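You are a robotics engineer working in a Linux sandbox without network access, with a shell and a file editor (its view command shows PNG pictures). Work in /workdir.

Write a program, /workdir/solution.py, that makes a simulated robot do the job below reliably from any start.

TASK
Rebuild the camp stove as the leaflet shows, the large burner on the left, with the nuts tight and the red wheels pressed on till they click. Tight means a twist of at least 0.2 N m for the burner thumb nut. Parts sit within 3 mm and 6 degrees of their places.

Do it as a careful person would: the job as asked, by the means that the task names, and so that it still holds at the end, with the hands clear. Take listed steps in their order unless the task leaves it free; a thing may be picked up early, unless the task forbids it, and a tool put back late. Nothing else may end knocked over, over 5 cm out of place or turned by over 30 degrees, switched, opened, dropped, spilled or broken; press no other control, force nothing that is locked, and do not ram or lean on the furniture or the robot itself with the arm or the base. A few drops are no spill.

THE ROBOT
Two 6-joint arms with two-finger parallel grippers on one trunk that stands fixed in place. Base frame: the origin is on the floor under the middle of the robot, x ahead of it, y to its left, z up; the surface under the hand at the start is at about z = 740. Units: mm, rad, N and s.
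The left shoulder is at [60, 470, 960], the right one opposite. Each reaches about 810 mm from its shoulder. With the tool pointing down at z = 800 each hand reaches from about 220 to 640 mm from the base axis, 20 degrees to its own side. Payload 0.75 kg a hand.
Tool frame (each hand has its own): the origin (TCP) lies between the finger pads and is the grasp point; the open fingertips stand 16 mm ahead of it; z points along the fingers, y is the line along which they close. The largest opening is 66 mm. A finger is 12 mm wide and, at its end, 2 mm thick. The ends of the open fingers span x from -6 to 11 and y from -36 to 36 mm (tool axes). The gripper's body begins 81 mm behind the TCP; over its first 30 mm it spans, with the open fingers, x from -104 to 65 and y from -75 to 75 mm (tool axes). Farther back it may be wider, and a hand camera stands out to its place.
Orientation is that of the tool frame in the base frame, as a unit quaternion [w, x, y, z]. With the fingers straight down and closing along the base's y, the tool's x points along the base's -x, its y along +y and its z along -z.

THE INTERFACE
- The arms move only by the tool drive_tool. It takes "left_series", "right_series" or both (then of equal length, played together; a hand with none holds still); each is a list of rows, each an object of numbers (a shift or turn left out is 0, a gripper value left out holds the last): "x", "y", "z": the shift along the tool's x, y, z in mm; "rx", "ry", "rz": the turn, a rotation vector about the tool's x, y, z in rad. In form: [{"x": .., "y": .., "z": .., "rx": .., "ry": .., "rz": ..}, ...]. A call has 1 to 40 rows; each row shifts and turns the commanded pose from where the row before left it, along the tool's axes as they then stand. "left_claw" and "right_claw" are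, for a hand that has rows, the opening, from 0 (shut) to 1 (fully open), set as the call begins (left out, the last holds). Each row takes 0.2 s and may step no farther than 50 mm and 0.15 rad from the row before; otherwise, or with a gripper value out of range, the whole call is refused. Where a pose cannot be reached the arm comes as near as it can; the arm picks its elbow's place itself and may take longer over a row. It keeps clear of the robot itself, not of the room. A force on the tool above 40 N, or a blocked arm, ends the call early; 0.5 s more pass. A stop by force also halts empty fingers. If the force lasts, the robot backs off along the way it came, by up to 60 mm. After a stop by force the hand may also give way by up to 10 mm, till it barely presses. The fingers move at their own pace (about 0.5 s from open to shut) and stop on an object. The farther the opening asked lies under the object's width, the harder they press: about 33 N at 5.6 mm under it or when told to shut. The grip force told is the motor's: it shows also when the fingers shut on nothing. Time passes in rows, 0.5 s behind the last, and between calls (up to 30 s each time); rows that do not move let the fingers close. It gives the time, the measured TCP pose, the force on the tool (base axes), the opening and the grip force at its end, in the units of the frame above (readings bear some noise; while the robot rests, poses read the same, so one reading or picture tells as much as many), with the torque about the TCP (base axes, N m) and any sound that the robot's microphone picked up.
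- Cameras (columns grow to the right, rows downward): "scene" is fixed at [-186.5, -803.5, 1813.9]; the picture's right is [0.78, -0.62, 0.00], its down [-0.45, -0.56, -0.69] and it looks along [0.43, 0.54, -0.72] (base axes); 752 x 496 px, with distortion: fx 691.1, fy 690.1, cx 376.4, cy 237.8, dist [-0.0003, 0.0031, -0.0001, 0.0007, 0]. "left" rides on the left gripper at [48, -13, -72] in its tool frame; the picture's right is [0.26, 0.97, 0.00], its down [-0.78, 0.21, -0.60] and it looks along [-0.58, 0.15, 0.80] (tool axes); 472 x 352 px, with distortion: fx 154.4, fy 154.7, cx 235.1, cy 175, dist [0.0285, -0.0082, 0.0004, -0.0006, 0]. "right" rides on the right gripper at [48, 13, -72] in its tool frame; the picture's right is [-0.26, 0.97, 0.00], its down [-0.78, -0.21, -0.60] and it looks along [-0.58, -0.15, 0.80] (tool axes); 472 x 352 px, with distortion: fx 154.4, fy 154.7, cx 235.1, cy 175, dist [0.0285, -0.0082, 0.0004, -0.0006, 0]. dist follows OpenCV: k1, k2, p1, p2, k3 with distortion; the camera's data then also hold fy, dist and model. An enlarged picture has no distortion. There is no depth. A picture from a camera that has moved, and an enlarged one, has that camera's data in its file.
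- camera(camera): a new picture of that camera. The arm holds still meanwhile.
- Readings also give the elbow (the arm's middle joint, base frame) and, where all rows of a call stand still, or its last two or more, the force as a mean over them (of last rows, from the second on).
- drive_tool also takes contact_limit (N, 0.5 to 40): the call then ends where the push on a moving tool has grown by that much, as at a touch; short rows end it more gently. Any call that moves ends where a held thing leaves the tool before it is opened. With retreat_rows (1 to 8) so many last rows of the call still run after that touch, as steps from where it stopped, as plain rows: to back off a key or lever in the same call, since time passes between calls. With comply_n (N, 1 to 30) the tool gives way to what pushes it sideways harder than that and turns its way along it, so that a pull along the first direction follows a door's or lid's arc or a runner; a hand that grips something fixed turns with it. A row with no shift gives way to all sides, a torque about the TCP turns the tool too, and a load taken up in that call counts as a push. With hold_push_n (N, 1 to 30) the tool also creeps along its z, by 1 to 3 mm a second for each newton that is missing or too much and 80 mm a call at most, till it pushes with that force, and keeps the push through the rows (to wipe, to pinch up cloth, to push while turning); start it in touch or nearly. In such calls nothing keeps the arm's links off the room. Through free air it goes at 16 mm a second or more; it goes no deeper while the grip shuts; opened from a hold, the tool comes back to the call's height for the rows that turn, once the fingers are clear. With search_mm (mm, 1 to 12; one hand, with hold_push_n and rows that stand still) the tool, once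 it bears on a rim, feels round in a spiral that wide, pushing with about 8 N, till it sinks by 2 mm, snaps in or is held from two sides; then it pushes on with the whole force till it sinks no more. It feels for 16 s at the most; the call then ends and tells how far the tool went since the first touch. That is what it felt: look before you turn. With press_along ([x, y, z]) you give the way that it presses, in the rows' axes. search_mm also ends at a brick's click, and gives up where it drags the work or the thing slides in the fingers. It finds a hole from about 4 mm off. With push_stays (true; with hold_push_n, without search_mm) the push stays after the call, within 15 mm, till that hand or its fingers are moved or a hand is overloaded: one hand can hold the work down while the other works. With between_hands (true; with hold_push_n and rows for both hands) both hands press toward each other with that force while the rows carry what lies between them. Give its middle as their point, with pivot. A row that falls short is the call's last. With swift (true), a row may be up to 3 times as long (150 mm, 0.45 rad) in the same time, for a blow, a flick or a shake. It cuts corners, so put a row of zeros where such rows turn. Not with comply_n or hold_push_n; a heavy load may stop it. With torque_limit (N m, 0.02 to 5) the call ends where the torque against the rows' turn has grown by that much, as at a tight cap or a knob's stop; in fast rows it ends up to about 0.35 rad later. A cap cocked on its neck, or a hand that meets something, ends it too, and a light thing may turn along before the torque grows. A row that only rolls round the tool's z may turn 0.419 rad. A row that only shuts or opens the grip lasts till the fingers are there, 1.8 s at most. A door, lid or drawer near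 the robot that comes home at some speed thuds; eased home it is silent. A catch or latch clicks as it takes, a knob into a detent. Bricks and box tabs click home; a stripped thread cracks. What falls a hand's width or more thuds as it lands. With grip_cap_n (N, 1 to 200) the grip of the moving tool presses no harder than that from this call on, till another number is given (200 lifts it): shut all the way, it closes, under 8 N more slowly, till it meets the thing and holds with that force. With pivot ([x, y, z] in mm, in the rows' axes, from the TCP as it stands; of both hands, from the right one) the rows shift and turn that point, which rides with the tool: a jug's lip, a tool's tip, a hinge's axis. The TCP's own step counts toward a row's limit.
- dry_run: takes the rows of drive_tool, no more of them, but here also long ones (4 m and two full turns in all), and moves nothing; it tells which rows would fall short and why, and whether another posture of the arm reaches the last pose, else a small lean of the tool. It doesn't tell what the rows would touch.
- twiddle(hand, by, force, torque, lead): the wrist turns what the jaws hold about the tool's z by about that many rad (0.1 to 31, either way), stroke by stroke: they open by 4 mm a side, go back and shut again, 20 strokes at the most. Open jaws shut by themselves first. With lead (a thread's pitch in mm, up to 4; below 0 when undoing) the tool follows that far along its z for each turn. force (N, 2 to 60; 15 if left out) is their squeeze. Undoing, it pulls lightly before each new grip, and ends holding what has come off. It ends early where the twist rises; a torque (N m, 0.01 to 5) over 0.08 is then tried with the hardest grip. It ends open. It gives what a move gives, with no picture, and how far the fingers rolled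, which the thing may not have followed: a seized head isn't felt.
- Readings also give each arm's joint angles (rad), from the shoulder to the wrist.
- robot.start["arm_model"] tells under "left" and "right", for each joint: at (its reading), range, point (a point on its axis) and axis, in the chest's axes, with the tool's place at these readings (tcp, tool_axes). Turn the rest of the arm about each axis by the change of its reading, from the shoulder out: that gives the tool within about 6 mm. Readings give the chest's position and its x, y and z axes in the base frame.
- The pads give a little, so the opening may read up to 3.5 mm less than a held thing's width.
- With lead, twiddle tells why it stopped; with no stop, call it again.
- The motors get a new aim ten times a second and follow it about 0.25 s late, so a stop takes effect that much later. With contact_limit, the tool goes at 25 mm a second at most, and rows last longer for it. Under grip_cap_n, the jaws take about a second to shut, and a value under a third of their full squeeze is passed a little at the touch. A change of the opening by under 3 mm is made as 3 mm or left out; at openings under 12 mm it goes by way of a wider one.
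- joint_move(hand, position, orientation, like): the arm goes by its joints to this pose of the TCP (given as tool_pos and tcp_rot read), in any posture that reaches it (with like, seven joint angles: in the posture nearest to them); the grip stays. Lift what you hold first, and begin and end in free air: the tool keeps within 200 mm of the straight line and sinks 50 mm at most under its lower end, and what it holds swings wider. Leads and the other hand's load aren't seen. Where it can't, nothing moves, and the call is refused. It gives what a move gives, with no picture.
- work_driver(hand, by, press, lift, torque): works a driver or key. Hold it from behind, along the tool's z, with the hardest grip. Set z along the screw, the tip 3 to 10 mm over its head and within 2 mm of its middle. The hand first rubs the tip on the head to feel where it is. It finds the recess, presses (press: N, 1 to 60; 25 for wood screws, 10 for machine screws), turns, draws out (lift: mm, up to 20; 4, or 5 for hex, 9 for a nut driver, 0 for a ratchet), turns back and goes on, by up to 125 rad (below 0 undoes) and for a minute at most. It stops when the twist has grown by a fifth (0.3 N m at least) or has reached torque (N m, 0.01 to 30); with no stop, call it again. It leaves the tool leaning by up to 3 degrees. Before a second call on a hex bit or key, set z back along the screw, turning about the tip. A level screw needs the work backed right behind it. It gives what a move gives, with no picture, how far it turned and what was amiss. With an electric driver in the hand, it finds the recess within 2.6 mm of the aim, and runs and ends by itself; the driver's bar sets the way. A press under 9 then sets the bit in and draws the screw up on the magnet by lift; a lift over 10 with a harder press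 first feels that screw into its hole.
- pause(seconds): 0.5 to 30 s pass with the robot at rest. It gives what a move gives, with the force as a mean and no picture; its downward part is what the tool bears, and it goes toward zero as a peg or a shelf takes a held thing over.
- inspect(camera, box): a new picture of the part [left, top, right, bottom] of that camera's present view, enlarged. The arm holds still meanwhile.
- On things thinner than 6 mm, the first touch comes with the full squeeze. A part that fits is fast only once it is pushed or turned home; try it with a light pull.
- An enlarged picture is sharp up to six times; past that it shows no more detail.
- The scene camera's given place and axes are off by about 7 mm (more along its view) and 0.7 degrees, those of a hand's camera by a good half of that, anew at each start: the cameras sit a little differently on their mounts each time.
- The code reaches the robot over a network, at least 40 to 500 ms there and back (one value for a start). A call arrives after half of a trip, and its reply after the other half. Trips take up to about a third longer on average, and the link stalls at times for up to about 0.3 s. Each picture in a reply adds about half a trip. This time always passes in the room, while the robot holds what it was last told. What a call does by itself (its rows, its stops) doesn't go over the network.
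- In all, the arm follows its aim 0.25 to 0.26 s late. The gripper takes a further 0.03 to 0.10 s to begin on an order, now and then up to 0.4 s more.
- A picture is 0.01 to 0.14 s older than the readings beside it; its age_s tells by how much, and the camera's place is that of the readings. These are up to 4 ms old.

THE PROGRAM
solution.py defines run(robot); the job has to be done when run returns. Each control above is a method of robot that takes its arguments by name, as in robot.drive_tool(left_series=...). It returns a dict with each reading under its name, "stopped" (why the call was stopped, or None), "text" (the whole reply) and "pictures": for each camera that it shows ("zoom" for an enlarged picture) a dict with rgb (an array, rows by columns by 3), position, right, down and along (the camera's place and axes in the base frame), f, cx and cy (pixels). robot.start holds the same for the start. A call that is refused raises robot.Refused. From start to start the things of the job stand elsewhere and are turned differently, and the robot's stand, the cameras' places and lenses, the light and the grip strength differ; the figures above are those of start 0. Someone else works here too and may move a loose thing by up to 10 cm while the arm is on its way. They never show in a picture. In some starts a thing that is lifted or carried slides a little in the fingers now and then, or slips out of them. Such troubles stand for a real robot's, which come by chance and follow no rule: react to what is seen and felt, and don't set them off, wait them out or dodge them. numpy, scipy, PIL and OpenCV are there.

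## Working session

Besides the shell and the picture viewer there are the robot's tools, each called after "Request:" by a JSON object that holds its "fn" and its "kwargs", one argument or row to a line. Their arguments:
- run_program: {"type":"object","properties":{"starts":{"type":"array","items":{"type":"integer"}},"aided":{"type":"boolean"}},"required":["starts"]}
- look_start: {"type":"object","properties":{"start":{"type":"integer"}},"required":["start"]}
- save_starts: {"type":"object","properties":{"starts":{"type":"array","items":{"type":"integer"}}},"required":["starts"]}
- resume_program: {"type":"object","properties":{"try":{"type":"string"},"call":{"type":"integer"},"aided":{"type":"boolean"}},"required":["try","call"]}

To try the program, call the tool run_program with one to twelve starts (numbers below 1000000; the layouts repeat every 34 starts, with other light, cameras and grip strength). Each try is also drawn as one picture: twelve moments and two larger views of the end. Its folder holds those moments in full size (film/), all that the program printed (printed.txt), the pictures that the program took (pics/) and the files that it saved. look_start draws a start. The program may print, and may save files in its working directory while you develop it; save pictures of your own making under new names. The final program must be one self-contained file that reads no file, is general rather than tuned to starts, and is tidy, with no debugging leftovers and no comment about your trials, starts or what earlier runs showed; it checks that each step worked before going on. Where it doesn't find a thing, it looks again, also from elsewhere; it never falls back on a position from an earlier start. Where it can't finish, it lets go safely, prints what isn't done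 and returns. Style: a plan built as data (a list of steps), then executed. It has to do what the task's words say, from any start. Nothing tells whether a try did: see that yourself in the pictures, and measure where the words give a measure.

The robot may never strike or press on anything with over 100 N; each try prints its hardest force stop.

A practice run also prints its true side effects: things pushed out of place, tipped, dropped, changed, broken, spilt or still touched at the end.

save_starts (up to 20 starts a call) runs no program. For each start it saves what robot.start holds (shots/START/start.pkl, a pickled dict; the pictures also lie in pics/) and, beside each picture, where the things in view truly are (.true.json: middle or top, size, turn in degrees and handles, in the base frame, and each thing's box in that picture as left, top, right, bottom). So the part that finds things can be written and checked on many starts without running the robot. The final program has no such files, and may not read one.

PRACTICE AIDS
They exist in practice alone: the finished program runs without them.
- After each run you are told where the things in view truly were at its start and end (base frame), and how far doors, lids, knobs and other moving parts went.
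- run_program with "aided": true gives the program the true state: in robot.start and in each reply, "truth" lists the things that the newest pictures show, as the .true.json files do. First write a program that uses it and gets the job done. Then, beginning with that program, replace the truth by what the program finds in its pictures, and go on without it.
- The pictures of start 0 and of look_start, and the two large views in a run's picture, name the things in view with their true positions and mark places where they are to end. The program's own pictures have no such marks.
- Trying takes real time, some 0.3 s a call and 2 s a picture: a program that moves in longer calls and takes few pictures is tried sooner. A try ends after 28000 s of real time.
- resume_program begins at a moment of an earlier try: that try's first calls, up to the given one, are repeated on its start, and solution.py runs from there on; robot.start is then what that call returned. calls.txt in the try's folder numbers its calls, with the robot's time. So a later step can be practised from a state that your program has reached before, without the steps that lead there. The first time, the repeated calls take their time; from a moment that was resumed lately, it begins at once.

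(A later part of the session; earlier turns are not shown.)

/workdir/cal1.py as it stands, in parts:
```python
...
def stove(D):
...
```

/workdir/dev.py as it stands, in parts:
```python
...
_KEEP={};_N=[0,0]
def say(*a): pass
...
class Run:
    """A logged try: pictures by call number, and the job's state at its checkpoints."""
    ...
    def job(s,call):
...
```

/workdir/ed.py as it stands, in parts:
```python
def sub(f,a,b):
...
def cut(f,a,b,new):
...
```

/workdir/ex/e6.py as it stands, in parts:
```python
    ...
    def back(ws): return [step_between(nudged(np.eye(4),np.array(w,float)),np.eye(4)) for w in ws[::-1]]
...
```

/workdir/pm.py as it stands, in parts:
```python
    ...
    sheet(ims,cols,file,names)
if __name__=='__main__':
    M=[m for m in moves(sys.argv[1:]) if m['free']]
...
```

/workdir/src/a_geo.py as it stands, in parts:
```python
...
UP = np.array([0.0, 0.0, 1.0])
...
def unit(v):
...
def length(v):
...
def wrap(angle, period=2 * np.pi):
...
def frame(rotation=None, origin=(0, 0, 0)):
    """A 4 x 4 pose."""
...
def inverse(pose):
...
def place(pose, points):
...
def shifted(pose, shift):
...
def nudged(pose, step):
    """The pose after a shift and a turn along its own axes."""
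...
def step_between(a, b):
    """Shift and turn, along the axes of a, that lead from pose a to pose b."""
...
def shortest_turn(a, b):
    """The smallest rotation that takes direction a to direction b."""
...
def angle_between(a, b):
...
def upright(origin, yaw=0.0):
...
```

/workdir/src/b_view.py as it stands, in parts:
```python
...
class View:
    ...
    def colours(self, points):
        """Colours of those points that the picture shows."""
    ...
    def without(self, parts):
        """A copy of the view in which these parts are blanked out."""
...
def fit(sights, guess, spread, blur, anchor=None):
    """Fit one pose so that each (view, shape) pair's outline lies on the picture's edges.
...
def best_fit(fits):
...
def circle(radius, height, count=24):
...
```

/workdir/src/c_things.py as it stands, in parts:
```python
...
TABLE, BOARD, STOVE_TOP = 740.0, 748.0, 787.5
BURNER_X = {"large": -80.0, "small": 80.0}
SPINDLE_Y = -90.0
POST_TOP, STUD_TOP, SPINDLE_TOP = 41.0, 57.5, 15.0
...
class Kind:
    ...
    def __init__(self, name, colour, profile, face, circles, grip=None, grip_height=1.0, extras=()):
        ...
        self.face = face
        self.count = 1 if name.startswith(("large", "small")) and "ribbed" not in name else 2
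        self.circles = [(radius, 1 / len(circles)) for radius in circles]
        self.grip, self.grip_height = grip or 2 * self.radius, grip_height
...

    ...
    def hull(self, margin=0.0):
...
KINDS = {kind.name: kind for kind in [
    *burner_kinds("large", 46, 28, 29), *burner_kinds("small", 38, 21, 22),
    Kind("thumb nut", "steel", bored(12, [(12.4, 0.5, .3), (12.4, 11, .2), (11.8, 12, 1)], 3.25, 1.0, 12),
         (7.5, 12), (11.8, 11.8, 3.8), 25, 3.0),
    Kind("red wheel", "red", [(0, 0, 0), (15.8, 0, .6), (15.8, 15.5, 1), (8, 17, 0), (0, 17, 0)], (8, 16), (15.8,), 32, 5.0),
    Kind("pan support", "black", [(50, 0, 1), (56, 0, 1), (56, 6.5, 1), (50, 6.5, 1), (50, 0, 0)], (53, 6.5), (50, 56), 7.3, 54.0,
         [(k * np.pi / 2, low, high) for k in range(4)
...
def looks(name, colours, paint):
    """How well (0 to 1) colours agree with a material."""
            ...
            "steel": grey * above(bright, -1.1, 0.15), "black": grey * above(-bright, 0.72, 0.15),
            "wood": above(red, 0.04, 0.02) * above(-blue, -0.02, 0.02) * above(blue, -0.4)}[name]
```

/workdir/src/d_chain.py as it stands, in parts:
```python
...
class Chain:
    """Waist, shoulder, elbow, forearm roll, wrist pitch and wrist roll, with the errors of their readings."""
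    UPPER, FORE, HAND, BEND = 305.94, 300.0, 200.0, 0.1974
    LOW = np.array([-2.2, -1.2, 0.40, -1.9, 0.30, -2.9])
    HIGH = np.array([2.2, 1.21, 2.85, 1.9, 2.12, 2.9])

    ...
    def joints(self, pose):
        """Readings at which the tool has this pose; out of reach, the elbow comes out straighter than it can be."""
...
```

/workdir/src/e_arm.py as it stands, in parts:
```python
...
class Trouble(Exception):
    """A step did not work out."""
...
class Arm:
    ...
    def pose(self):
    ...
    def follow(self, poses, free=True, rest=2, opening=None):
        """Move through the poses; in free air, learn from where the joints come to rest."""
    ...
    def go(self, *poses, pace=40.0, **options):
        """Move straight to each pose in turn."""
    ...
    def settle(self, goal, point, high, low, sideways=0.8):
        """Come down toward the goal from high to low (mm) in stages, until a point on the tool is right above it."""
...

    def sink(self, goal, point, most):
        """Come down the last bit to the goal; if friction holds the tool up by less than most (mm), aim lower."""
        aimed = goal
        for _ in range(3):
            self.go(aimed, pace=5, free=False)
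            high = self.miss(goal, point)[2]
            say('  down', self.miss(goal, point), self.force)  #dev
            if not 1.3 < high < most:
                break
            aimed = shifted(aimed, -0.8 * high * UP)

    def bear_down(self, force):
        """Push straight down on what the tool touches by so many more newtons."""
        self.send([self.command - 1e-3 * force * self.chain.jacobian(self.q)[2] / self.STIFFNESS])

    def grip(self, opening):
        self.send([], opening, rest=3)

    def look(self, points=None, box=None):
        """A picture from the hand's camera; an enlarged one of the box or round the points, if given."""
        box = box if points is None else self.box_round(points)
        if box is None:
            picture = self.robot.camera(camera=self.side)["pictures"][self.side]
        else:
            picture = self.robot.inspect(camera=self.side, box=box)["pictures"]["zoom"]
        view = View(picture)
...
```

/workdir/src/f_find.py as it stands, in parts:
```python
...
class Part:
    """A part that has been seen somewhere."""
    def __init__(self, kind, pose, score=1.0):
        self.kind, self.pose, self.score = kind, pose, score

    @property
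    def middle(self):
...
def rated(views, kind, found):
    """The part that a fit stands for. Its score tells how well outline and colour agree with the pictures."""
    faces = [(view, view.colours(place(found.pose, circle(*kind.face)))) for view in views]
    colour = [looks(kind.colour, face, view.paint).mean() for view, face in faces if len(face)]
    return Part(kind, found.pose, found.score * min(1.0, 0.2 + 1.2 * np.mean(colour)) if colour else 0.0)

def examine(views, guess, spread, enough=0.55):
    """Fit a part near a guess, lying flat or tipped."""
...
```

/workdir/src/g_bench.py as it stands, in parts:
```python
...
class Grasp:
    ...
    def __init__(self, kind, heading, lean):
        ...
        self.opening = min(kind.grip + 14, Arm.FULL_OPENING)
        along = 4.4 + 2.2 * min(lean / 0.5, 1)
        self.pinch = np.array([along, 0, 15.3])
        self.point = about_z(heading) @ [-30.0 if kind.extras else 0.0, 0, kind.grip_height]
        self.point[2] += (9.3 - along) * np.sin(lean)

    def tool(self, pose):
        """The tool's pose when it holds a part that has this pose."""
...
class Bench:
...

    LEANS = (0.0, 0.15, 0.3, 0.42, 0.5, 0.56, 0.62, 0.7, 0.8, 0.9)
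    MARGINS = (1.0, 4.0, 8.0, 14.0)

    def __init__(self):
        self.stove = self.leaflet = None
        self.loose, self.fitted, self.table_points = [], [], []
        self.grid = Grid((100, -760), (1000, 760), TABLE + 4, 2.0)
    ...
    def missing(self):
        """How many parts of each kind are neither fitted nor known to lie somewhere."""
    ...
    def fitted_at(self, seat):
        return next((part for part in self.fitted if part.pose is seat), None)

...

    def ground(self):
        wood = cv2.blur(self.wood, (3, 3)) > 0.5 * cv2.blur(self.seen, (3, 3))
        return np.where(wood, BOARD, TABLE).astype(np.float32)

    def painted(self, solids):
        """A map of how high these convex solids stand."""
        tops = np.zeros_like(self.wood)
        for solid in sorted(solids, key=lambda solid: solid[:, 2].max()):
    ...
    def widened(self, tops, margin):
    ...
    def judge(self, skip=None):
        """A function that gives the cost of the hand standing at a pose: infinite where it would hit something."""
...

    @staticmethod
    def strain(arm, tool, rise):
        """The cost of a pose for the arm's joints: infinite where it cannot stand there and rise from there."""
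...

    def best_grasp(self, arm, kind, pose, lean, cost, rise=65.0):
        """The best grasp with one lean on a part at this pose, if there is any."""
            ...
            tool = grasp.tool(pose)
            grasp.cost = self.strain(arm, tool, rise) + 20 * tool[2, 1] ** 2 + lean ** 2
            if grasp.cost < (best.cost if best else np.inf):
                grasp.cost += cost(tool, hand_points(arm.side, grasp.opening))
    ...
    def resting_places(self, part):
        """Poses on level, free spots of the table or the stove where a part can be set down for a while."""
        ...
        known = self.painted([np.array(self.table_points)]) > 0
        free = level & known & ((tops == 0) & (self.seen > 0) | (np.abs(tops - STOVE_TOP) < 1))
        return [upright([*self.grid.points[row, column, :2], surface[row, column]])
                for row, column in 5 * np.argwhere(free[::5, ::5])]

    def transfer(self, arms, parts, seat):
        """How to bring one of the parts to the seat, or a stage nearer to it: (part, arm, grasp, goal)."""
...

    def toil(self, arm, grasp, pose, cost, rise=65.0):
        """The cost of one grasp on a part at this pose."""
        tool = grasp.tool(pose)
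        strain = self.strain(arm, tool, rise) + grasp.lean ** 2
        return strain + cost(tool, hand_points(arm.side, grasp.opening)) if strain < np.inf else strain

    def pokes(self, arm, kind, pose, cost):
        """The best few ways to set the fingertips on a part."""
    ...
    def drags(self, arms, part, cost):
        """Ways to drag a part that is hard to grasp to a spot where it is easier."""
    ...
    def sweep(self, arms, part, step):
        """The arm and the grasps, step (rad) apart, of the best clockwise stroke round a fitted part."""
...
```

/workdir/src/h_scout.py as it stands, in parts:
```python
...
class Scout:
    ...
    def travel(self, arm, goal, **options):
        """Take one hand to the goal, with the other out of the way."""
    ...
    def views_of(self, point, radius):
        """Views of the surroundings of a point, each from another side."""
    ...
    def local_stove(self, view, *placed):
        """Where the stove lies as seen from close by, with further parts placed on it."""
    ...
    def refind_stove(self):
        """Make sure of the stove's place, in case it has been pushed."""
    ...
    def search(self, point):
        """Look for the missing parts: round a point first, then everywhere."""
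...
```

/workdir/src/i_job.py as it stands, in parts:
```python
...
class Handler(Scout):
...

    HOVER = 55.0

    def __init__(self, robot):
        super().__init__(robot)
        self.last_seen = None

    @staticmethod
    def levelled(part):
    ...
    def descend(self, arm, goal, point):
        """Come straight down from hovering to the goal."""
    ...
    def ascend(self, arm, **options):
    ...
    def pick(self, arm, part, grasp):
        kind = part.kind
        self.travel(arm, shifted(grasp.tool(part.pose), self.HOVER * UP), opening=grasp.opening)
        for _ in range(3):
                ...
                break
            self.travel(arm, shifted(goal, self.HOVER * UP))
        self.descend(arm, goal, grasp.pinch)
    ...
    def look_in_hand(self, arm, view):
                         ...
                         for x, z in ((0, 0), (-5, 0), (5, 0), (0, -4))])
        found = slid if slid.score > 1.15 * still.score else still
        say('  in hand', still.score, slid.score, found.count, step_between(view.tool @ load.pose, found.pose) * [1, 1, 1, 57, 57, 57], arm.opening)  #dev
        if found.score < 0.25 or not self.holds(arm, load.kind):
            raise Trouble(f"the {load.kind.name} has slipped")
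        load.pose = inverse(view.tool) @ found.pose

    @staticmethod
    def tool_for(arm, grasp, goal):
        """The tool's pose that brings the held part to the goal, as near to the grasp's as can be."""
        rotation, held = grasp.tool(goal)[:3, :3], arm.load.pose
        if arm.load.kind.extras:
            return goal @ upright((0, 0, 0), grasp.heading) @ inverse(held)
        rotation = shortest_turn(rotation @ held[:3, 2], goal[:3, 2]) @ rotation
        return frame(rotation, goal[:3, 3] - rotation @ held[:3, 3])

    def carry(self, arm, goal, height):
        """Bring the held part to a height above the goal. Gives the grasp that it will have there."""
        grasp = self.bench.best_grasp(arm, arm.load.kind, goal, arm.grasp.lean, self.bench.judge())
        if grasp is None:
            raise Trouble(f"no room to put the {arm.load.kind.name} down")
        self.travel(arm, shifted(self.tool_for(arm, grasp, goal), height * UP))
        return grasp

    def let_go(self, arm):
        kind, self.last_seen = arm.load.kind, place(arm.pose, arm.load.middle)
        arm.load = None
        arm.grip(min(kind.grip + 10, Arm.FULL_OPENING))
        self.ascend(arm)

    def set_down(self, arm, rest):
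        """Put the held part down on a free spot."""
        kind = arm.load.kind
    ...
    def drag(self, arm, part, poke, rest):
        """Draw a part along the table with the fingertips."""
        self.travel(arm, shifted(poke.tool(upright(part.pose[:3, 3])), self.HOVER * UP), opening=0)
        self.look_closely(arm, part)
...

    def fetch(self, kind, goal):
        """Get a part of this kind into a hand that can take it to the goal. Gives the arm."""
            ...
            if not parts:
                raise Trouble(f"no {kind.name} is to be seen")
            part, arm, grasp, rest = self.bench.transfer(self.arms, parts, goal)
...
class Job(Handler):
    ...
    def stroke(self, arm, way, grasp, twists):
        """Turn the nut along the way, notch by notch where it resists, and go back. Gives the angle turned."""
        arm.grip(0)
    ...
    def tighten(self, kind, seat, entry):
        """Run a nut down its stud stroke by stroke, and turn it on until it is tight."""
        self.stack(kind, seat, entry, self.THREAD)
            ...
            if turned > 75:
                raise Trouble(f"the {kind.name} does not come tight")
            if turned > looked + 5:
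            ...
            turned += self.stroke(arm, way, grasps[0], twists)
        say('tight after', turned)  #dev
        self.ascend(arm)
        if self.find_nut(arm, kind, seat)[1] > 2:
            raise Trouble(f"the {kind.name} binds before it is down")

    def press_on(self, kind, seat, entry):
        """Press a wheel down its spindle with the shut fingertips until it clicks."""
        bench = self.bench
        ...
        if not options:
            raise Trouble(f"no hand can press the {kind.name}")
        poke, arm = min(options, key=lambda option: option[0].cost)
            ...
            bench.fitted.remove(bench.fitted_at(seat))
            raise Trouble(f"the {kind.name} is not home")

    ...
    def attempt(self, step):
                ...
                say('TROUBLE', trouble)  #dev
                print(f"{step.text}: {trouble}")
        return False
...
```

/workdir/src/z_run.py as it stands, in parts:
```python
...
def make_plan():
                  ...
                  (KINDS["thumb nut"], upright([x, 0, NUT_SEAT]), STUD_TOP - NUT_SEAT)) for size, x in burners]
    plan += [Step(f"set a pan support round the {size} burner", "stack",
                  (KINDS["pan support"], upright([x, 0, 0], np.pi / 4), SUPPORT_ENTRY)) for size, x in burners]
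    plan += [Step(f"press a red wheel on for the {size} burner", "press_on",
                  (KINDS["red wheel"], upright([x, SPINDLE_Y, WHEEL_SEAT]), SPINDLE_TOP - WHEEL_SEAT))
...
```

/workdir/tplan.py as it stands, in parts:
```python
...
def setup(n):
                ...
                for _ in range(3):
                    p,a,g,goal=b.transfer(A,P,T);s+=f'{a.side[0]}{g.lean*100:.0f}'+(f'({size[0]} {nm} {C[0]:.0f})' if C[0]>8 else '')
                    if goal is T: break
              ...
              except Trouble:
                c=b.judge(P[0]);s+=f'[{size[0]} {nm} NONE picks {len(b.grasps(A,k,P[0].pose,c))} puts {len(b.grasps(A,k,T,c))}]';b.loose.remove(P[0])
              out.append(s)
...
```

```bash
cd /workdir; f(){ awk -v a=$2 -v b=$3 '{n=substr($1,2)+0; if(n>=a&&n<=b)print}' runs/024_start$1/say.txt | grep -v "local stove" | cut -c1-130; echo; }; f 4 236 262; f 1 138 160; f 1 186 203; f 2 158 176
```

```text
[236 484s]   close look small ribbed ring 0.64 [ 426.42 -475.03  752.64] [-0.14  1.16  1.13] 0.38
[238 488s]   close look small ribbed ring 0.57 [ 426.44 -475.12  752.86] [ 0.02 -0.09  0.22] 0.42
[241 494s]   down [ 0.13 -0.19  0.98] [3.3 0.  3. ]
[242 495s]   gripped 40.70 40 [-0.19 -0.14  0.58]
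[244 499s] TROUBLE the right arm stopped: stopped in row 4 (right hand): the held thing left the tool; the commanded pose is now t
[251 510s]   refound stove 0.78 1221 [-0.12  0.1  -0.01 -0.02 -0.03  0.01]
[253 514s]   on seat small ribbed ring 0.11 [ 1.64 -4.26  2.54  1.92  1.46 -0.01]
[255 519s]   part small ribbed ring [ 422.48 -474.83  752.6 ] 0.79 0.69
[255 519s]    transfer cost 1.90
[255 519s] fetch small ribbed ring right Grasp 0.00 [ 422.48 -474.83  752.6 ] direct
[257 523s]   close look small ribbed ring 0.53 [ 422.84 -474.44  752.85] [0.36 0.39 0.25] 0.37
[260 529s]   down [-2.16  0.63 -1.04] [-2.4 -0.3  4. ]
[261 531s]   gripped 40.70 40 [-1.72  1.14 -1.15]

[140 278s]   down [ 4.09 -0.02 14.26] [-5.1 -5.4 12.7]
[141 278s]   in hand 0.17 0.22 145 [-6.27 -0.22 -1.53 -0.21 14.9  -0.  ] 54.60
[141 278s] TROUBLE the large ribbed ring has slipped
[149 296s]   down [ 3.95 -0.45  6.6 ] [-6.6 -2.   6.7]
[154 306s]   refound stove 0.80 1061 [ 0.27  0.16  0.43  0.16 -0.06 -0.01]
[154 306s]    transfer cost 0.66
[154 306s] fetch large ribbed ring right Grasp 0.15 [ 530. -250.  744.] direct
[156 314s]   close look large ribbed ring 0.67 [ 533.26 -250.61  745.17] [ 3.26 -0.61  1.17] 0.34
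[159 320s]   down [-0.24 -0.03  0.29] [-0.4  0.3  3.2]
[160 321s]   gripped 55.00 54 [-0.2  -0.23  0.01]

[188 367s]   down [0.6  0.78 1.49] [0.5 0.2 5.6]
[189 369s]   down [0.6  0.67 0.69] [-0.2 -1.2  5.7]
[190 369s]   in hand 0.43 0.44 193 [-0.7  -0.08 -0.08  0.08  1.4  -0.  ] 39.80
[190 369s]   arrived [0.19 0.1  0.11]
[194 374s]   on seat small ribbed ring 0.35 [0.09 0.82 6.91 0.65 2.01 0.01]
[194 374s] TROUBLE the small ribbed ring is not on its seat
[201 384s]   refound stove 0.80 1053 [-0.12  0.01 -0.02  0.14 -0.05 -0.02]
[203 388s]   on seat small ribbed ring 0.46 [ 0.6  -0.02  0.81  0.25 -0.11 -0.  ]
[203 388s] checkpoint 5
[203 388s] STEP fit the large plain ring as layer 3
[203 388s]    transfer cost 11.31
[203 388s] fetch large plain ring left Grasp 0.90 [353.83 208.29 751.81] direct

[160 351s]   down [ 1.61  2.69 13.08] [-6.  -5.5 17.4]
[161 351s]   in hand 0.13 0.20 181 [ 1.41 -0.05 -6.95  0.07 12.66  0.  ] 39.80
[161 351s] TROUBLE the small ribbed ring has slipped
[169 370s]   down [1.07 2.73 7.05] [-5.1 -7.8 12. ]
[175 388s]   refound stove 0.83 1143 [-0.07  0.07  0.01 -0.1   0.11  0.  ]
[175 388s]    transfer cost 0.57
[175 388s] fetch small ribbed ring right Grasp 0.15 [ 441.7  -283.32  751.68] direct
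```

```bash
cd /workdir; cat > _e.py <<'E'
from ed import *
# colour
sub('c_things.py','''            "wood": above''','''            "mirror": above(-red, -0.15) * above(blue, -0.22),
            "wood": above''')
cut('f_find.py','''    faces = [(view, view.colours''','''    return Part(kind, found.pose, found.score * min''','''    colour = []
    for view in views:
        face = view.colours(place(found.pose, circle(*kind.face)))
        mirrors_hand = kind.colour == "steel" and length(view.pose[:3, 3] - found.pose[:3, 3]) < 200
        if len(face):
            colour.append(looks("mirror" if mirrors_hand else kind.colour, face, view.paint).mean())
''')
sub('f_find.py','''        self.kind, self.pose, self.score = kind, pose, score
''','''        self.kind, self.pose, self.score = kind, pose, score
        self.turn_left = np.inf
''')
sub('c_things.py','''        self.count = 1 if name.startswith(("large", "small")) and "ribbed" not in name else 2
''','''        self.fits_both = not name.startswith(tuple(BURNER_X))
        self.count = 2 if self.fits_both or "ribbed" in name else 1
''')
# arm
cut('e_arm.py','''    def sink(self''','''    def bear_down''','''    def sink(self, goal, point, most):
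        """Come down the last bit to the goal; while friction holds the tool up by less than most (mm), aim lower."""
        aimed, lower = goal, 0.0
        for _ in range(3):
            self.go(aimed, pace=5, free=False)
            miss = self.miss(goal, point)
            say('  down', miss, self.force)  #dev
            if not 1.3 < miss[2] < most or lower > 3:
                break
            lower += 0.8 * miss[2]
            aimed = shifted(goal, [miss[0], miss[1], -lower])

    def level(self, goal, point, low, high):
        """Go to the goal and correct the height until a point on the tool is from low to high (mm) above its place."""
        aimed, lower = goal, 0.0
        for _ in range(5):
            self.go(aimed, pace=5, free=False)
            miss = self.miss(goal, point)
            if low < miss[2] < high:
                break
            say('  level', miss)  #dev
            lower = 0.7 * miss[2] + (lower if lower * miss[2] > 0 else 0.0)
            aimed = shifted(goal, [miss[0], miss[1], -lower])

''')
sub('d_chain.py','0.40, -1.9, 0.30','0.40, -1.6, 0.30')
sub('d_chain.py','2.85, 1.9, 2.12','2.85, 1.6, 2.12')
# planner
sub('g_bench.py','''        along = 4.4 + 2.2 * min(lean / 0.5, 1)''','''        along = 4.4 + 2.2 * np.clip(lean / 0.5, -1, 1)''')
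sub('g_bench.py','''        self.point[2] += (9.3 - along) * np.sin(lean)''','''        self.point[2] += max((9.3 - along) * np.sin(lean), -(along + 0.5) * np.sin(lean))''')
sub('g_bench.py','LEANS = (0.0,','LEANS = (-0.3, -0.15, 0.0,')
sub('g_bench.py','''        self.loose, self.fitted, self.table_points = [], [], []''','''        self.loose, self.fitted, self.table_points, self.shunned = [], [], [], []''')
sub('g_bench.py','if part.pose is seat), None)','if np.allclose(part.pose, seat)), None)')
cut('g_bench.py','''    def ground(self):''','''    def painted''','''    def ground(self):
        """A map of the height of the table and its boards; spots that were hidden follow their surroundings."""
        wood, seen = (cv2.blur(sums, (3, 3)) + 1e-3 * cv2.GaussianBlur(sums, (0, 0), 12) for sums in (self.wood, self.seen))
        boards = cv2.morphologyEx((wood > 0.5 * seen).astype(np.uint8), cv2.MORPH_OPEN, np.ones((9, 9)))
        return np.where(boards, BOARD, TABLE).astype(np.float32)

''')
cut('g_bench.py','''    @staticmethod
    def strain''','''    def best_grasp''','''    def strain(self, arm, tool, rise):
        """The cost of a pose for the arm: infinite where it cannot stand there and rise from there."""
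        if tool[2, 2] > -0.57:
            return np.inf
        q = np.array([arm.chain.joints(shifted(tool, height * UP)) for height in (-2, rise)])
        room = np.minimum(q - Chain.LOW, Chain.HIGH - q).min(0)
        if room.min() < 0 or np.ptp(q, axis=0).max() > 1:
            return np.inf
        failed = sum(length((tool - pose)[:2, 3]) < 40 and length((tool - pose)[:3, :3]) < 0.35 for pose in self.shunned)
        return 4 * (np.maximum(1 - room / [.2, .15, .35, .5, .3, .5], 0) ** 2).sum() + 0.15 * q[0, 5] ** 2 + 1.5 * failed

''')
sub('g_bench.py','''            grasp.cost = self.strain(arm, tool, rise) + 20 * tool[2, 1] ** 2 + lean ** 2
''','''            grasp.cost = self.strain(arm, tool, rise) + 20 * tool[2, 1] ** 2 + lean ** 2 + 2 * max(-lean, 0)
''')
sub('g_bench.py','''        free = level & known & ((tops == 0) & (self.seen > 0) | (np.abs(tops - STOVE_TOP) < 1))
''','''        free = level & known & ((tops == 0) & (self.widened(self.seen, 60) > 0) | (np.abs(tops - STOVE_TOP) < 1))
''')
cut('g_bench.py','''    def transfer(self''','''    def toil''','''    def transfer(self, arms, parts, seat, other_seat=None):
        """How to bring one of the parts to the seat, or a stage nearer to it: (part, arm, grasp, goal).

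        If its twin has to go to another seat later, that counts too.
        """
        options = []
        for part in parts:
            ways, twins = self.ways(arms, part, seat), [twin for twin in parts if twin is not part]
            later = self.ways(arms, twins[0], other_seat) if ways and twins and other_seat is not None else []
            options += [(way[0] + min([after[0] for after in later] + [60]), *way[1:]) for way in ways]
            say('   way cost', min([way[0] for way in ways] + [99]), min([after[0] for after in later] + [60]))  #dev
        if not options:
            raise Trouble(f"no hand can bring the {parts[0].kind.name} to its place")
        return min(options, key=lambda option: option[0])[1:]

    def ways(self, arms, part, seat):
        """The ways to begin moving a part to the seat, as (cost, part, arm, grasp, goal)."""
        cost = self.judge(part)
        picks, puts = (self.grasps(arms, part.kind, pose, cost) for pose in (part.pose, seat))
        ways = [(picks[key].cost + 2 * puts[key].cost, part, key[0], picks[key], seat) for key in picks if key in puts]
        least_pick, least_put = (min([grasp.cost for grasp in found.values()], default=np.inf) for found in (picks, puts))
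        if min([way[0] for way in ways], default=np.inf) > least_pick + 2 * least_put + self.DETOUR:
            ways += self.relays(arms, part, picks, puts, cost)
        if not part.kind.extras and least_pick > 10:
            ways += [(way[0] + 2 * least_put, *way[1:]) for way in self.drags(arms, part, cost)]
        return ways

    def relays(self, arms, part, picks, puts, cost):
        """Ways to set a part down where it can be taken anew, by the same hand or the other."""
        shoulders = [min(found, key=lambda key: found[key].cost)[0].shoulder for found in (picks, puts)]
        strained = lambda pose: sum((length((pose[:3, 3] - shoulder)[:2]) - 500) ** 2 for shoulder in shoulders)
        options, tried = [], []
        for spot in sorted(self.resting_places(part), key=strained):
            if len(options) < 12 and len(tried) < 40 and all(length(spot[:3, 3] - other) > 25 for other in tried):
                tried.append(spot[:3, 3])
                for yaw in np.arange(6) * np.pi / 12 if part.kind.extras else [0.0]:
                    rest = upright(spot[:3, 3], yaw)
                    there = self.grasps(arms, part.kind, rest, cost)
                    first = {key: picks[key].cost + there[key].cost for key in there if key in picks}
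                    second = [there[key].cost + 2 * puts[key].cost for key in there if key in puts]
                    if first and second:
                        key = min(first, key=first.get)
                        options.append((first[key] + min(second) + self.DETOUR, part, key[0], picks[key], rest))
        return options

''')
sub('g_bench.py','''    MARGINS = (1.0, 4.0, 8.0, 14.0)
''','''    MARGINS = (1.0, 4.0, 8.0, 14.0)
    DETOUR = 4.0
''')
sub('g_bench.py','''        strain = self.strain(arm, tool, rise) + grasp.lean ** 2
''','''        strain = self.strain(arm, tool, rise) + grasp.lean ** 2 + 2 * max(-grasp.lean, 0)
''')
# handler
sub('i_job.py','''    HOVER = 55.0
''','''    HOVER, TIPPED = 55.0, 0.2
''')
sub('i_job.py','''        self.last_seen = None

''','''        self.last_seen = self.last_goal = None

    def hover(self, arm, goal, height=HOVER, **options):
        """Take a hand to a height above the goal, and make sure that it got there."""
        self.last_goal = goal
        self.travel(arm, shifted(goal, height * UP), **options)
        astray = step_between(arm.pose, shifted(goal, height * UP))
        if length(astray[:3]) > 25 or length(astray[3:]) > 0.15:
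            raise Trouble(f"the {arm.side} arm does not get there")

''')
sub('i_job.py','''        self.travel(arm, shifted(grasp.tool(part.pose), self.HOVER * UP), opening=grasp.opening)''','''        self.hover(arm, grasp.tool(part.pose), opening=grasp.opening)''')
sub('i_job.py','''            self.travel(arm, shifted(goal, self.HOVER * UP))''','''            self.hover(arm, goal)''')
cut('i_job.py','''        found = slid if slid.score''','''    def carry''','''        found = slid if slid.score > 1.15 * still.score else still
        if found.score < 0.45 and not load.kind.extras:
            swung = best_fit([fit(sight, nudged(was, [x, 0, 0, 0, angle, 0]), [4, .4, 4, .005, .15, .02], 2.5)
                              for angle in (-0.6, -0.3, 0.3, 0.6) for x in (-4, 2)])
            found = swung if swung.score > 1.25 * found.score else found
        say('  in hand', still.score, slid.score, found.score, found.count, step_between(view.tool @ load.pose, found.pose) * [1, 1, 1, 57, 57, 57], arm.opening)  #dev
        if found.score < 0.25 or not self.holds(arm, load.kind):
            raise Trouble(f"the {load.kind.name} has slipped")
        load.pose = inverse(view.tool) @ found.pose
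        if self.tipped(arm) > self.TIPPED:
            raise Trouble(f"the {load.kind.name} has tipped in the fingers")

    @staticmethod
    def tipped(arm):
        """How far the held part has swung from the way it was grasped."""
        return angle_between(arm.load.pose[:3, 2], arm.grasp.rotation[2])

    def tool_for(self, arm, grasp, goal):
        """The tool's pose that brings the held part to the goal, as near to the grasp's as can be.

        A part that hangs askew only touches down with its rim.
        """
        rotation, held, tipped = grasp.tool(goal)[:3, :3], arm.load.pose, self.tipped(arm)
        if tipped > self.TIPPED:
            return frame(rotation, goal[:3, 3] + arm.load.kind.radius * np.sin(tipped) * UP - rotation @ held[:3, 3])
        if arm.load.kind.extras:
            return goal @ upright((0, 0, 0), grasp.heading) @ inverse(held)
        rotation = shortest_turn(rotation @ held[:3, 2], goal[:3, 2]) @ rotation
        return frame(rotation, goal[:3, 3] - rotation @ held[:3, 3])

''')
sub('i_job.py','''        self.travel(arm, shifted(self.tool_for(arm, grasp, goal), height * UP))''','''        self.hover(arm, self.tool_for(arm, grasp, goal), height)''')
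sub('i_job.py','''        self.travel(arm, shifted(poke.tool(upright(part.pose[:3, 3])), self.HOVER * UP), opening=0)''','''        self.hover(arm, poke.tool(upright(part.pose[:3, 3])), opening=0)''')
cut('i_job.py','''    def fetch(self''','''            say('fetch\'''','''    def fetch(self, kind, seat):
        """Get a part of this kind into a hand that can take it to a seat on the stove. Gives the arm."""
        bench = self.bench
        goal = bench.stove @ seat
        other = bench.stove @ shifted(seat, [-2 * seat[0, 3], 0, 0]) if kind.fits_both else None
        for _ in range(5):
            parts = [part for part in bench.loose if part.kind is kind]
            if not parts:
                raise Trouble(f"no {kind.name} is to be seen")
            part, arm, grasp, rest = bench.transfer(self.arms, parts, goal, other)
''')
sub('i_job.py','arm = self.fetch(kind, bench.stove @ seat)','arm = self.fetch(kind, seat)')
sub('i_job.py','''    TRIES = 6
    THREAD, NOTCH = 6.0, 0.06
''','''    TRIES = 9
    THREAD, PITCH, BITE, NOTCH = 6.0, 1.0, 4.0, 0.06
''')
cut('i_job.py','''        fits = [fit([(view, kind.shape)], shifted(goal''','''    def seated''','''        fits = [fit([(view, kind.shape)], shifted(goal, z * UP), spread, blur)
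                for z in np.arange(0, proud + 3.1, 3) for blur in (0.8, 2)]
        likely = lambda found: 1.2 if -2.5 < step_between(goal, found.pose)[2] < proud + 2.5 else 1.0
        found = rated([view], kind, max(fits, key=lambda found: found.score * found.count ** 0.3 * likely(found)))
        say('  on seat', kind.name, found.score, step_between(goal, found.pose) * [1, 1, 1, 57, 57, 57])  #dev
        return step_between(goal, found.pose) if found.score > 0.27 else None

''')
cut('i_job.py','''    def find_nut''','''    def free_hands''','''    def check(self, kind, seat, entry):
        """Make sure that a part still sits on its seat, and put it back if it doesn't."""
        bench = self.bench
        if bench.fitted_at(seat) and not self.seen_seated(kind, seat, 0.0):
            bench.fitted.remove(bench.fitted_at(seat))
            raise Trouble(f"the {kind.name} has left its seat")
        self.stack(kind, seat, entry)

    def seen_seated(self, kind, seat, proud):
        """Whether a part is seen on its seat from any side."""
        return any(self.seated(view, kind, seat, proud) for view in self.views_of((self.bench.stove @ seat)[:3, 3], 70))

    def find_nut(self, arm, nut):
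        """The nut's seat as the hand sees it and its height above it, which bounds the turn that is left."""
        view = self.look_at_seat(arm, nut.kind, nut.pose)
        miss = self.seat_miss(view, nut.kind, nut.pose, self.THREAD)
        if miss is None or length(miss[:2]) > 3:
            self.bench.fitted.remove(nut)
            raise Trouble(f"the {nut.kind.name} is not on its stud")
        height, rate = miss[2], 2 * np.pi / self.PITCH
        least = rate * (height - 1.2) + self.BITE if height > 1.2 else -np.inf
        nut.turn_left = float(np.clip(nut.turn_left, least, rate * max(height, 0.5) + self.BITE))
        return self.local_stove(view) @ shifted(nut.pose, [*(0.5 * miss[:2]), 0]), height

    def is_tight(self, nut, twists):
        """Whether the nut is down and has resisted with the full twist, or long since let the fingers slip."""
        peaks = np.array([max(twists[max(k - 8, 0):k + 1]) for k in range(len(twists))])
        resisted = (peaks > self.TIGHT).sum() * self.NOTCH > 2.5 or sum(twist > self.AMPLE for twist in twists) > 3
        return nut.turn_left < (1 if resisted else -10)

    def stroke(self, arm, nut, way, grasp, twists):
        """Turn the nut along the way, notch by notch where it resists, and go back. Gives the angle turned."""
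        arm.grip(0)
        say('   grip', arm.opening, arm.miss(way[0], grasp.pinch), arm.twist)  #dev
        if not self.holds(arm, nut.kind):
            raise Trouble(f"the fingers missed the {nut.kind.name}")
        done, first = 0, len(twists)
        while done < len(way) - 1 and not self.is_tight(nut, twists):
            nearly = nut.turn_left < 8
            notches = 14 if not nearly else 1 if max(twists[-9:]) > self.SNUG else 6
            poses = way[done + 1:done + 1 + notches]
            arm.follow(poses[::-2][::-1], free=False, rest=0)
            done += len(poses)
            nut.turn_left -= len(poses) * self.NOTCH
            if nearly:
                twists.append(arm.twist / np.cos(grasp.lean))
            if length(arm.miss(way[done], grasp.pinch)[:2]) > 3.5:
                break
        say('   stroke', done, nut.turn_left, arm.miss(way[done], grasp.pinch), [round(100 * twist) for twist in twists[first:]])  #dev
        arm.grip(grasp.opening)
        arm.follow([shifted(pose, 5 * UP) for pose in way[:done + 1:2][::-1]], rest=0)
        return done * self.NOTCH

    def tighten(self, kind, seat, entry):
        """Run a nut down its stud stroke by stroke, and turn it on until it is tight."""
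        self.stack(kind, seat, entry, self.THREAD)
        nut = self.bench.fitted_at(seat)
        arm, grasps = self.bench.sweep(self.arms, nut, self.NOTCH)
        say('tighten', arm.side, grasps[0].lean, len(grasps))  #dev
        self.hover(arm, grasps[0].tool(self.bench.stove @ seat), opening=grasps[0].opening)
        twists, turned, looked = [0.0], 0.0, -np.inf
        while not self.is_tight(nut, twists):
            if turned > 75:
                raise Trouble(f"the {kind.name} does not come tight")
            if turned > looked + 4:
                (pose, height), looked = self.find_nut(arm, nut), turned
            way = [shifted(grasp.tool(pose), 0.6 * max(height - 1, 0) * UP) for grasp in grasps]
            if turned:
                arm.level(way[0], grasps[0].pinch, -2, 3)
            else:
                self.descend(arm, way[0], grasps[0].pinch)
            turned += self.stroke(arm, nut, way, grasps[0], twists)
        say('tight after', turned, nut.turn_left)  #dev
        self.ascend(arm)
        if self.find_nut(arm, nut)[1] > 2:
            raise Trouble(f"the {kind.name} binds before it is down")
        self.refind_stove()

    def heard_click(self):
        return any("snap" in sound for arm in self.arms for sound in arm.sounds)

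    def press_on(self, kind, seat, entry):
        """Press a wheel down its spindle with the shut fingertips until it clicks."""
        bench = self.bench
        for arm in () if bench.fitted_at(seat) else self.arms:
            arm.sounds.clear()
        self.stack(kind, seat, entry, 1.0)
        cost = bench.judge(bench.fitted_at(seat))
        options = [(poke, arm) for arm in self.arms for poke in bench.pokes(arm, kind, bench.stove @ seat, cost)]
        if not options:
            raise Trouble(f"no hand can press the {kind.name}")
        poke, arm = min(options, key=lambda option: option[0].cost)
        for pushes in (6, 7, 8):
            self.hover(arm, poke.tool(bench.stove @ seat), opening=0)
            goal = poke.tool(self.local_stove(self.look_at_seat(arm, kind, seat)) @ seat)
            self.descend(arm, shifted(goal, UP), poke.pinch)
            for push in range(pushes):
                arm.bear_down(4)
                say('  pressed', arm.miss(goal, poke.pinch), arm.force)  #dev
                if push >= 2 and self.heard_click():
                    break
            self.ascend(arm, opening=50)
            if not self.seated(self.look_at_seat(arm, kind, seat), kind, seat, 0.0):
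                bench.fitted.remove(bench.fitted_at(seat))
                raise Trouble(f"the {kind.name} is not home")
            if self.heard_click():
                return
        print(f"the {kind.name} sits on its seat, but no click was heard")

''')
cut('i_job.py','''        if step.arguments and step.arguments[0] in bench.missing()''','''    def attempt''','''        kind, seat, entry = step.arguments
        if kind in bench.missing() and not bench.fitted_at(seat):
            if self.seen_seated(kind, seat, self.THREAD if step.action == "tighten" else 0.0):
                bench.fitted.append(Part(kind, seat))
        if bench.missing():
            self.search(bench.stove[:3, 3] if self.last_seen is None else self.last_seen * [1, 1, 0] + BOARD * UP)
        if kind in bench.missing() and not bench.fitted_at(seat):
            self.find_caught(kind, seat, entry)

    def find_caught(self, kind, seat, entry):
        """Look for a part that has caught on its way down to the seat; it counts as loose."""
        goal = self.bench.stove @ seat
        views = list(self.views_of(goal[:3, 3], 70))
        found = max((examine(views, Part(kind, shifted(goal, z * UP)), 5) for z in np.arange(3, entry + 6, 6)),
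                    key=lambda part: part.score)
        say('  caught', found.score, step_between(goal, found.pose) * [1, 1, 1, 57, 57, 57])  #dev
        if found.score > 0.35 and found.pose[2, 3] > goal[2, 3] - 3:
            self.bench.loose.append(found)

''')
sub('i_job.py','''        if not bench.table_points:
            return''','''        if step.action == "prepare":
            return''')
sub('i_job.py','''        for attempt in range(self.TRIES):
            try:
''','''        self.bench.shunned = []
        for attempt in range(self.TRIES):
            self.last_goal = None
            try:
''')
sub('i_job.py','''                print(f"{step.text}: {trouble}")
''','''                print(f"{step.text}: {trouble}")
                if self.last_goal is not None:
                    self.bench.shunned.append(self.last_goal)
''')
cut('z_run.py','''    plan += [Step(f"set a pan support''','''    return plan''','''    supports = {size: (KINDS["pan support"], upright([x, 0, 0], np.pi / 4), SUPPORT_ENTRY) for size, x in burners}
    plan += [Step(f"set a pan support round the {size} burner", "stack", supports[size]) for size in supports]
    plan += [Step(f"press a red wheel on for the {size} burner", "press_on",
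                  (KINDS["red wheel"], upright([x, SPINDLE_Y, WHEEL_SEAT]), SPINDLE_TOP - WHEEL_SEAT))
             for size, x in burners]
    plan += [Step(f"check the pan support of the {size} burner", "check", supports[size]) for size in supports]
''')
sub('/workdir/wrap.py','''wood=np.packbits(b.ground() > 744), seen=np.packbits(b.seen > 0))''','''wood=np.packbits(b.wood > 0.5 * b.seen), seen=np.packbits(b.seen > 0))''')
E
python3 _e.py && python3 build.py dev && cat > /tmp/t.py <<'E'
from dev import *
import dev,sys
LAY=[('dish',5.4),('ribbed ring',17.4),('plain ring',25.4),('ribbed ring',33.4),('plate',41.4),('thumb nut',49.4),('pan support',0),('red wheel',4)]
def plan(A,b,label):
    out=[];t0=time.time();C=[]
    dev.say=lambda *a:C.append(a[1])
    for nm,z in LAY:
        for size,x in BURNER_X.items():
            k=KINDS.get(nm) or KINDS[size+' '+nm];loc=upright([x,-90 if 'wheel' in nm else 0,z],np.pi/4 if k.extras else 0);T=b.stove@loc
            O=b.stove@shifted(loc,[-2*x,0,0]) if k.fits_both else None
            P=[p for p in b.loose if p.kind is k]
            if not P: out.append('-')
            else:
              s=''
              try:
                for _ in range(4):
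                    C.clear();p,a,g,goal=b.transfer(A,P,T,O);c=C[P.index(p)];s+=f'{a.side[0]}{g.lean*100:.0f}'+('D' if isinstance(g,Poke) else '')+(f'({size[0]} {nm} {c:.0f})' if c>13 else '')
                    if goal is T: break
                    p.pose=goal;s+='>'
                b.loose.remove(p)
              except Trouble:
                c=b.judge(P[0]);s+=f'[{size[0]} {nm} NONE picks {len(b.grasps(A,k,P[0].pose,c))} puts {len(b.grasps(A,k,T,c))}]';b.loose.remove(P[0])
              out.append(s)
            b.fitted.append(Part(k,loc))
    print(label,round(time.time()-t0),' '.join(out),flush=True)
if __name__=='__main__':
  for n in sys.argv[1:]:
    j=Run(n).job(0);plan(j.arms,j.bench,n)
E
cp /tmp/t.py treal.py; (timeout 550 python3 treal.py 024_start4 024_start12 024_start6 > /tmp/o1 2>&1 &  timeout 550 python3 treal.py 024_start1 024_start13 024_start11 > /tmp/o2 2>&1; wait); cat /tmp/o1 /tmp/o2
```

```text
2004 lines
024_start4 9 l42 r0 l50 r0 l50 r0 l50 r0 r30 r-15 l50 r0 l42 r0 l30 r-15
024_start12 9 l30 r30 l30 r0 l30 r-30 l30 r0 r70 r0 l30 r0 l15 r0 l30 r0
024_start6 32 l70 r50>l62 l15 r15>l62 l15 l62 l15 r0>l70 l15 r0>l70 r42 l70 r30 l56 r15 l15>r62
024_start1 20 l15>r15 r0 r70 r0 l0>r15 r15 l0>r15 r0 r30 r0 r15 l56 r0 l42 l56 r0
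024_start13 12 l50 r15 l50 r0 l50 r0 l50 r0 r30 r15 l50 r0 l42 r0 l30 r0
024_start11 10 l15 r75D(s dish 19)>r62 l15 r30 l15 r30 l15 r30 l15 r30 l30 r42 l30 r42 l0 r0
```

```bash
cd /workdir; cat > ex/ring.py <<'E'

def trial(job, kind, seat, entry, offset, pace):
    bench = job.bench
    arm = job.fetch(kind, seat)
    grasp = job.carry(arm, bench.stove @ seat, entry + 16)
    held = place(arm.pose @ arm.load.pose, kind.hull(10))
    job.look_in_hand(arm, arm.look(held))
    view = arm.look(np.vstack([held, place(bench.stove @ seat, circle(62, -seat[2, 3]))]))
    target = job.local_stove(view.without([Part(kind, view.tool @ arm.load.pose)])) @ seat
    out = unit(grasp.tool(target)[:3, 0] * [-1, -1, 0]); axes = np.array([out, np.cross(UP, out), UP])
    goal, point = job.tool_for(arm, grasp, shifted(target, offset * out)), arm.load.pose[:3, 3]
    rec = dict(kind=kind.name, side=arm.side, lean=grasp.lean, offset=offset, pace=pace, held=arm.load.pose.copy(), opening=arm.opening, call=_N[0], q=arm.q.copy(), result='?')
    _KEEP.setdefault('trials', []).append(rec)
    off = lambda: axes @ (place(arm.pose, point) - target[:3, 3])
    arm.settle(goal, point, entry + 9, entry + 3); rec['settled'] = off()
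    arm.go(shifted(goal, 26 * UP), pace=5, free=False); rec['above'] = off()
    arm.go(shifted(goal, 8 * UP), pace=pace, free=False); rec['mid'] = off(); rec['force'] = axes @ arm.force
    arm.sink(shifted(goal, -0.5 * UP), point, 10); rec['end'] = off()
    was = arm.load.pose.copy()
    try:
        job.look_in_hand(arm, arm.look(place(arm.pose @ arm.load.pose, kind.hull(10))))
    finally:
        rec['moved'] = step_between(was, arm.load.pose)
    miss = place(arm.pose, arm.load.pose[:3, 3]) - target[:3, 3]; rec['arrived'] = axes @ miss
    if not (length(miss[:2]) < 3.5 and miss[2] < 4): raise Trouble('does not go on')
    rec['result'] = 'ok'
    job.let_go(arm)
    bench.loose.append(Part(kind, bench.stove @ seat))

def run(robot):
    job, plan = Job(robot), make_plan()
    for s in plan[:3]:
        job.attempt(s); checkpoint(job, plan.index(s) + 1)
    rng = np.random.default_rng(int(robot.start['left_tool_pos'][0]))
    for k in range(26):
        step = plan[3 + k // 13]
        try:
            trial(job, *step.arguments, rng.uniform(-3.5, 3.5), int(rng.choice([1, 5])))
        except Trouble as t:
            say('TROUBLE', t)
            if _KEEP.get('trials'): _KEEP['trials'][-1].setdefault('trouble', str(t))
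            for _ in range(3):
                try:
                    job.recover(step)
                    if job.bench.fitted_at(step.arguments[1]):
                        job.bench.fitted.pop(); job.bench.loose.append(Part(step.arguments[0], job.bench.stove @ step.arguments[1]))
                    break
                except Trouble as t: say('TROUBLE2', t)
        P = [p for p in job.bench.loose if p.kind is step.arguments[0]]
        on = [p for p in P if length((p.middle - (job.bench.stove @ step.arguments[1])[:3, 3])[:2]) < 10]
        if on and k % 13 == 12:
            job.bench.loose.remove(on[0]); job.bench.fitted.append(Part(on[0].kind, step.arguments[1]))
    job.withdraw()

_fetch = Job.fetch
def fetch(self, kind, seat):
    on = [p for p in self.bench.loose if p.kind is kind and length((p.middle - (self.bench.stove @ seat)[:3, 3])[:2]) < 10]
    if not on: return _fetch(self, kind, seat)
    part, arm, grasp, rest = self.bench.transfer(self.arms, on, self.bench.stove @ seat)
    self.pick(arm, part, grasp)
    return arm
Job.fetch = fetch
E
python3 build.py ex/ring.py; cat > tplan2.py <<'E'
from tplan import *
import treal
for n in range(34):
    r,A,b=setup(n);treal.plan(A,b,n)
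E
nohup python3 tplan2.py > /tmp/o3 2>&1 &
```

```text
2027 lines
```

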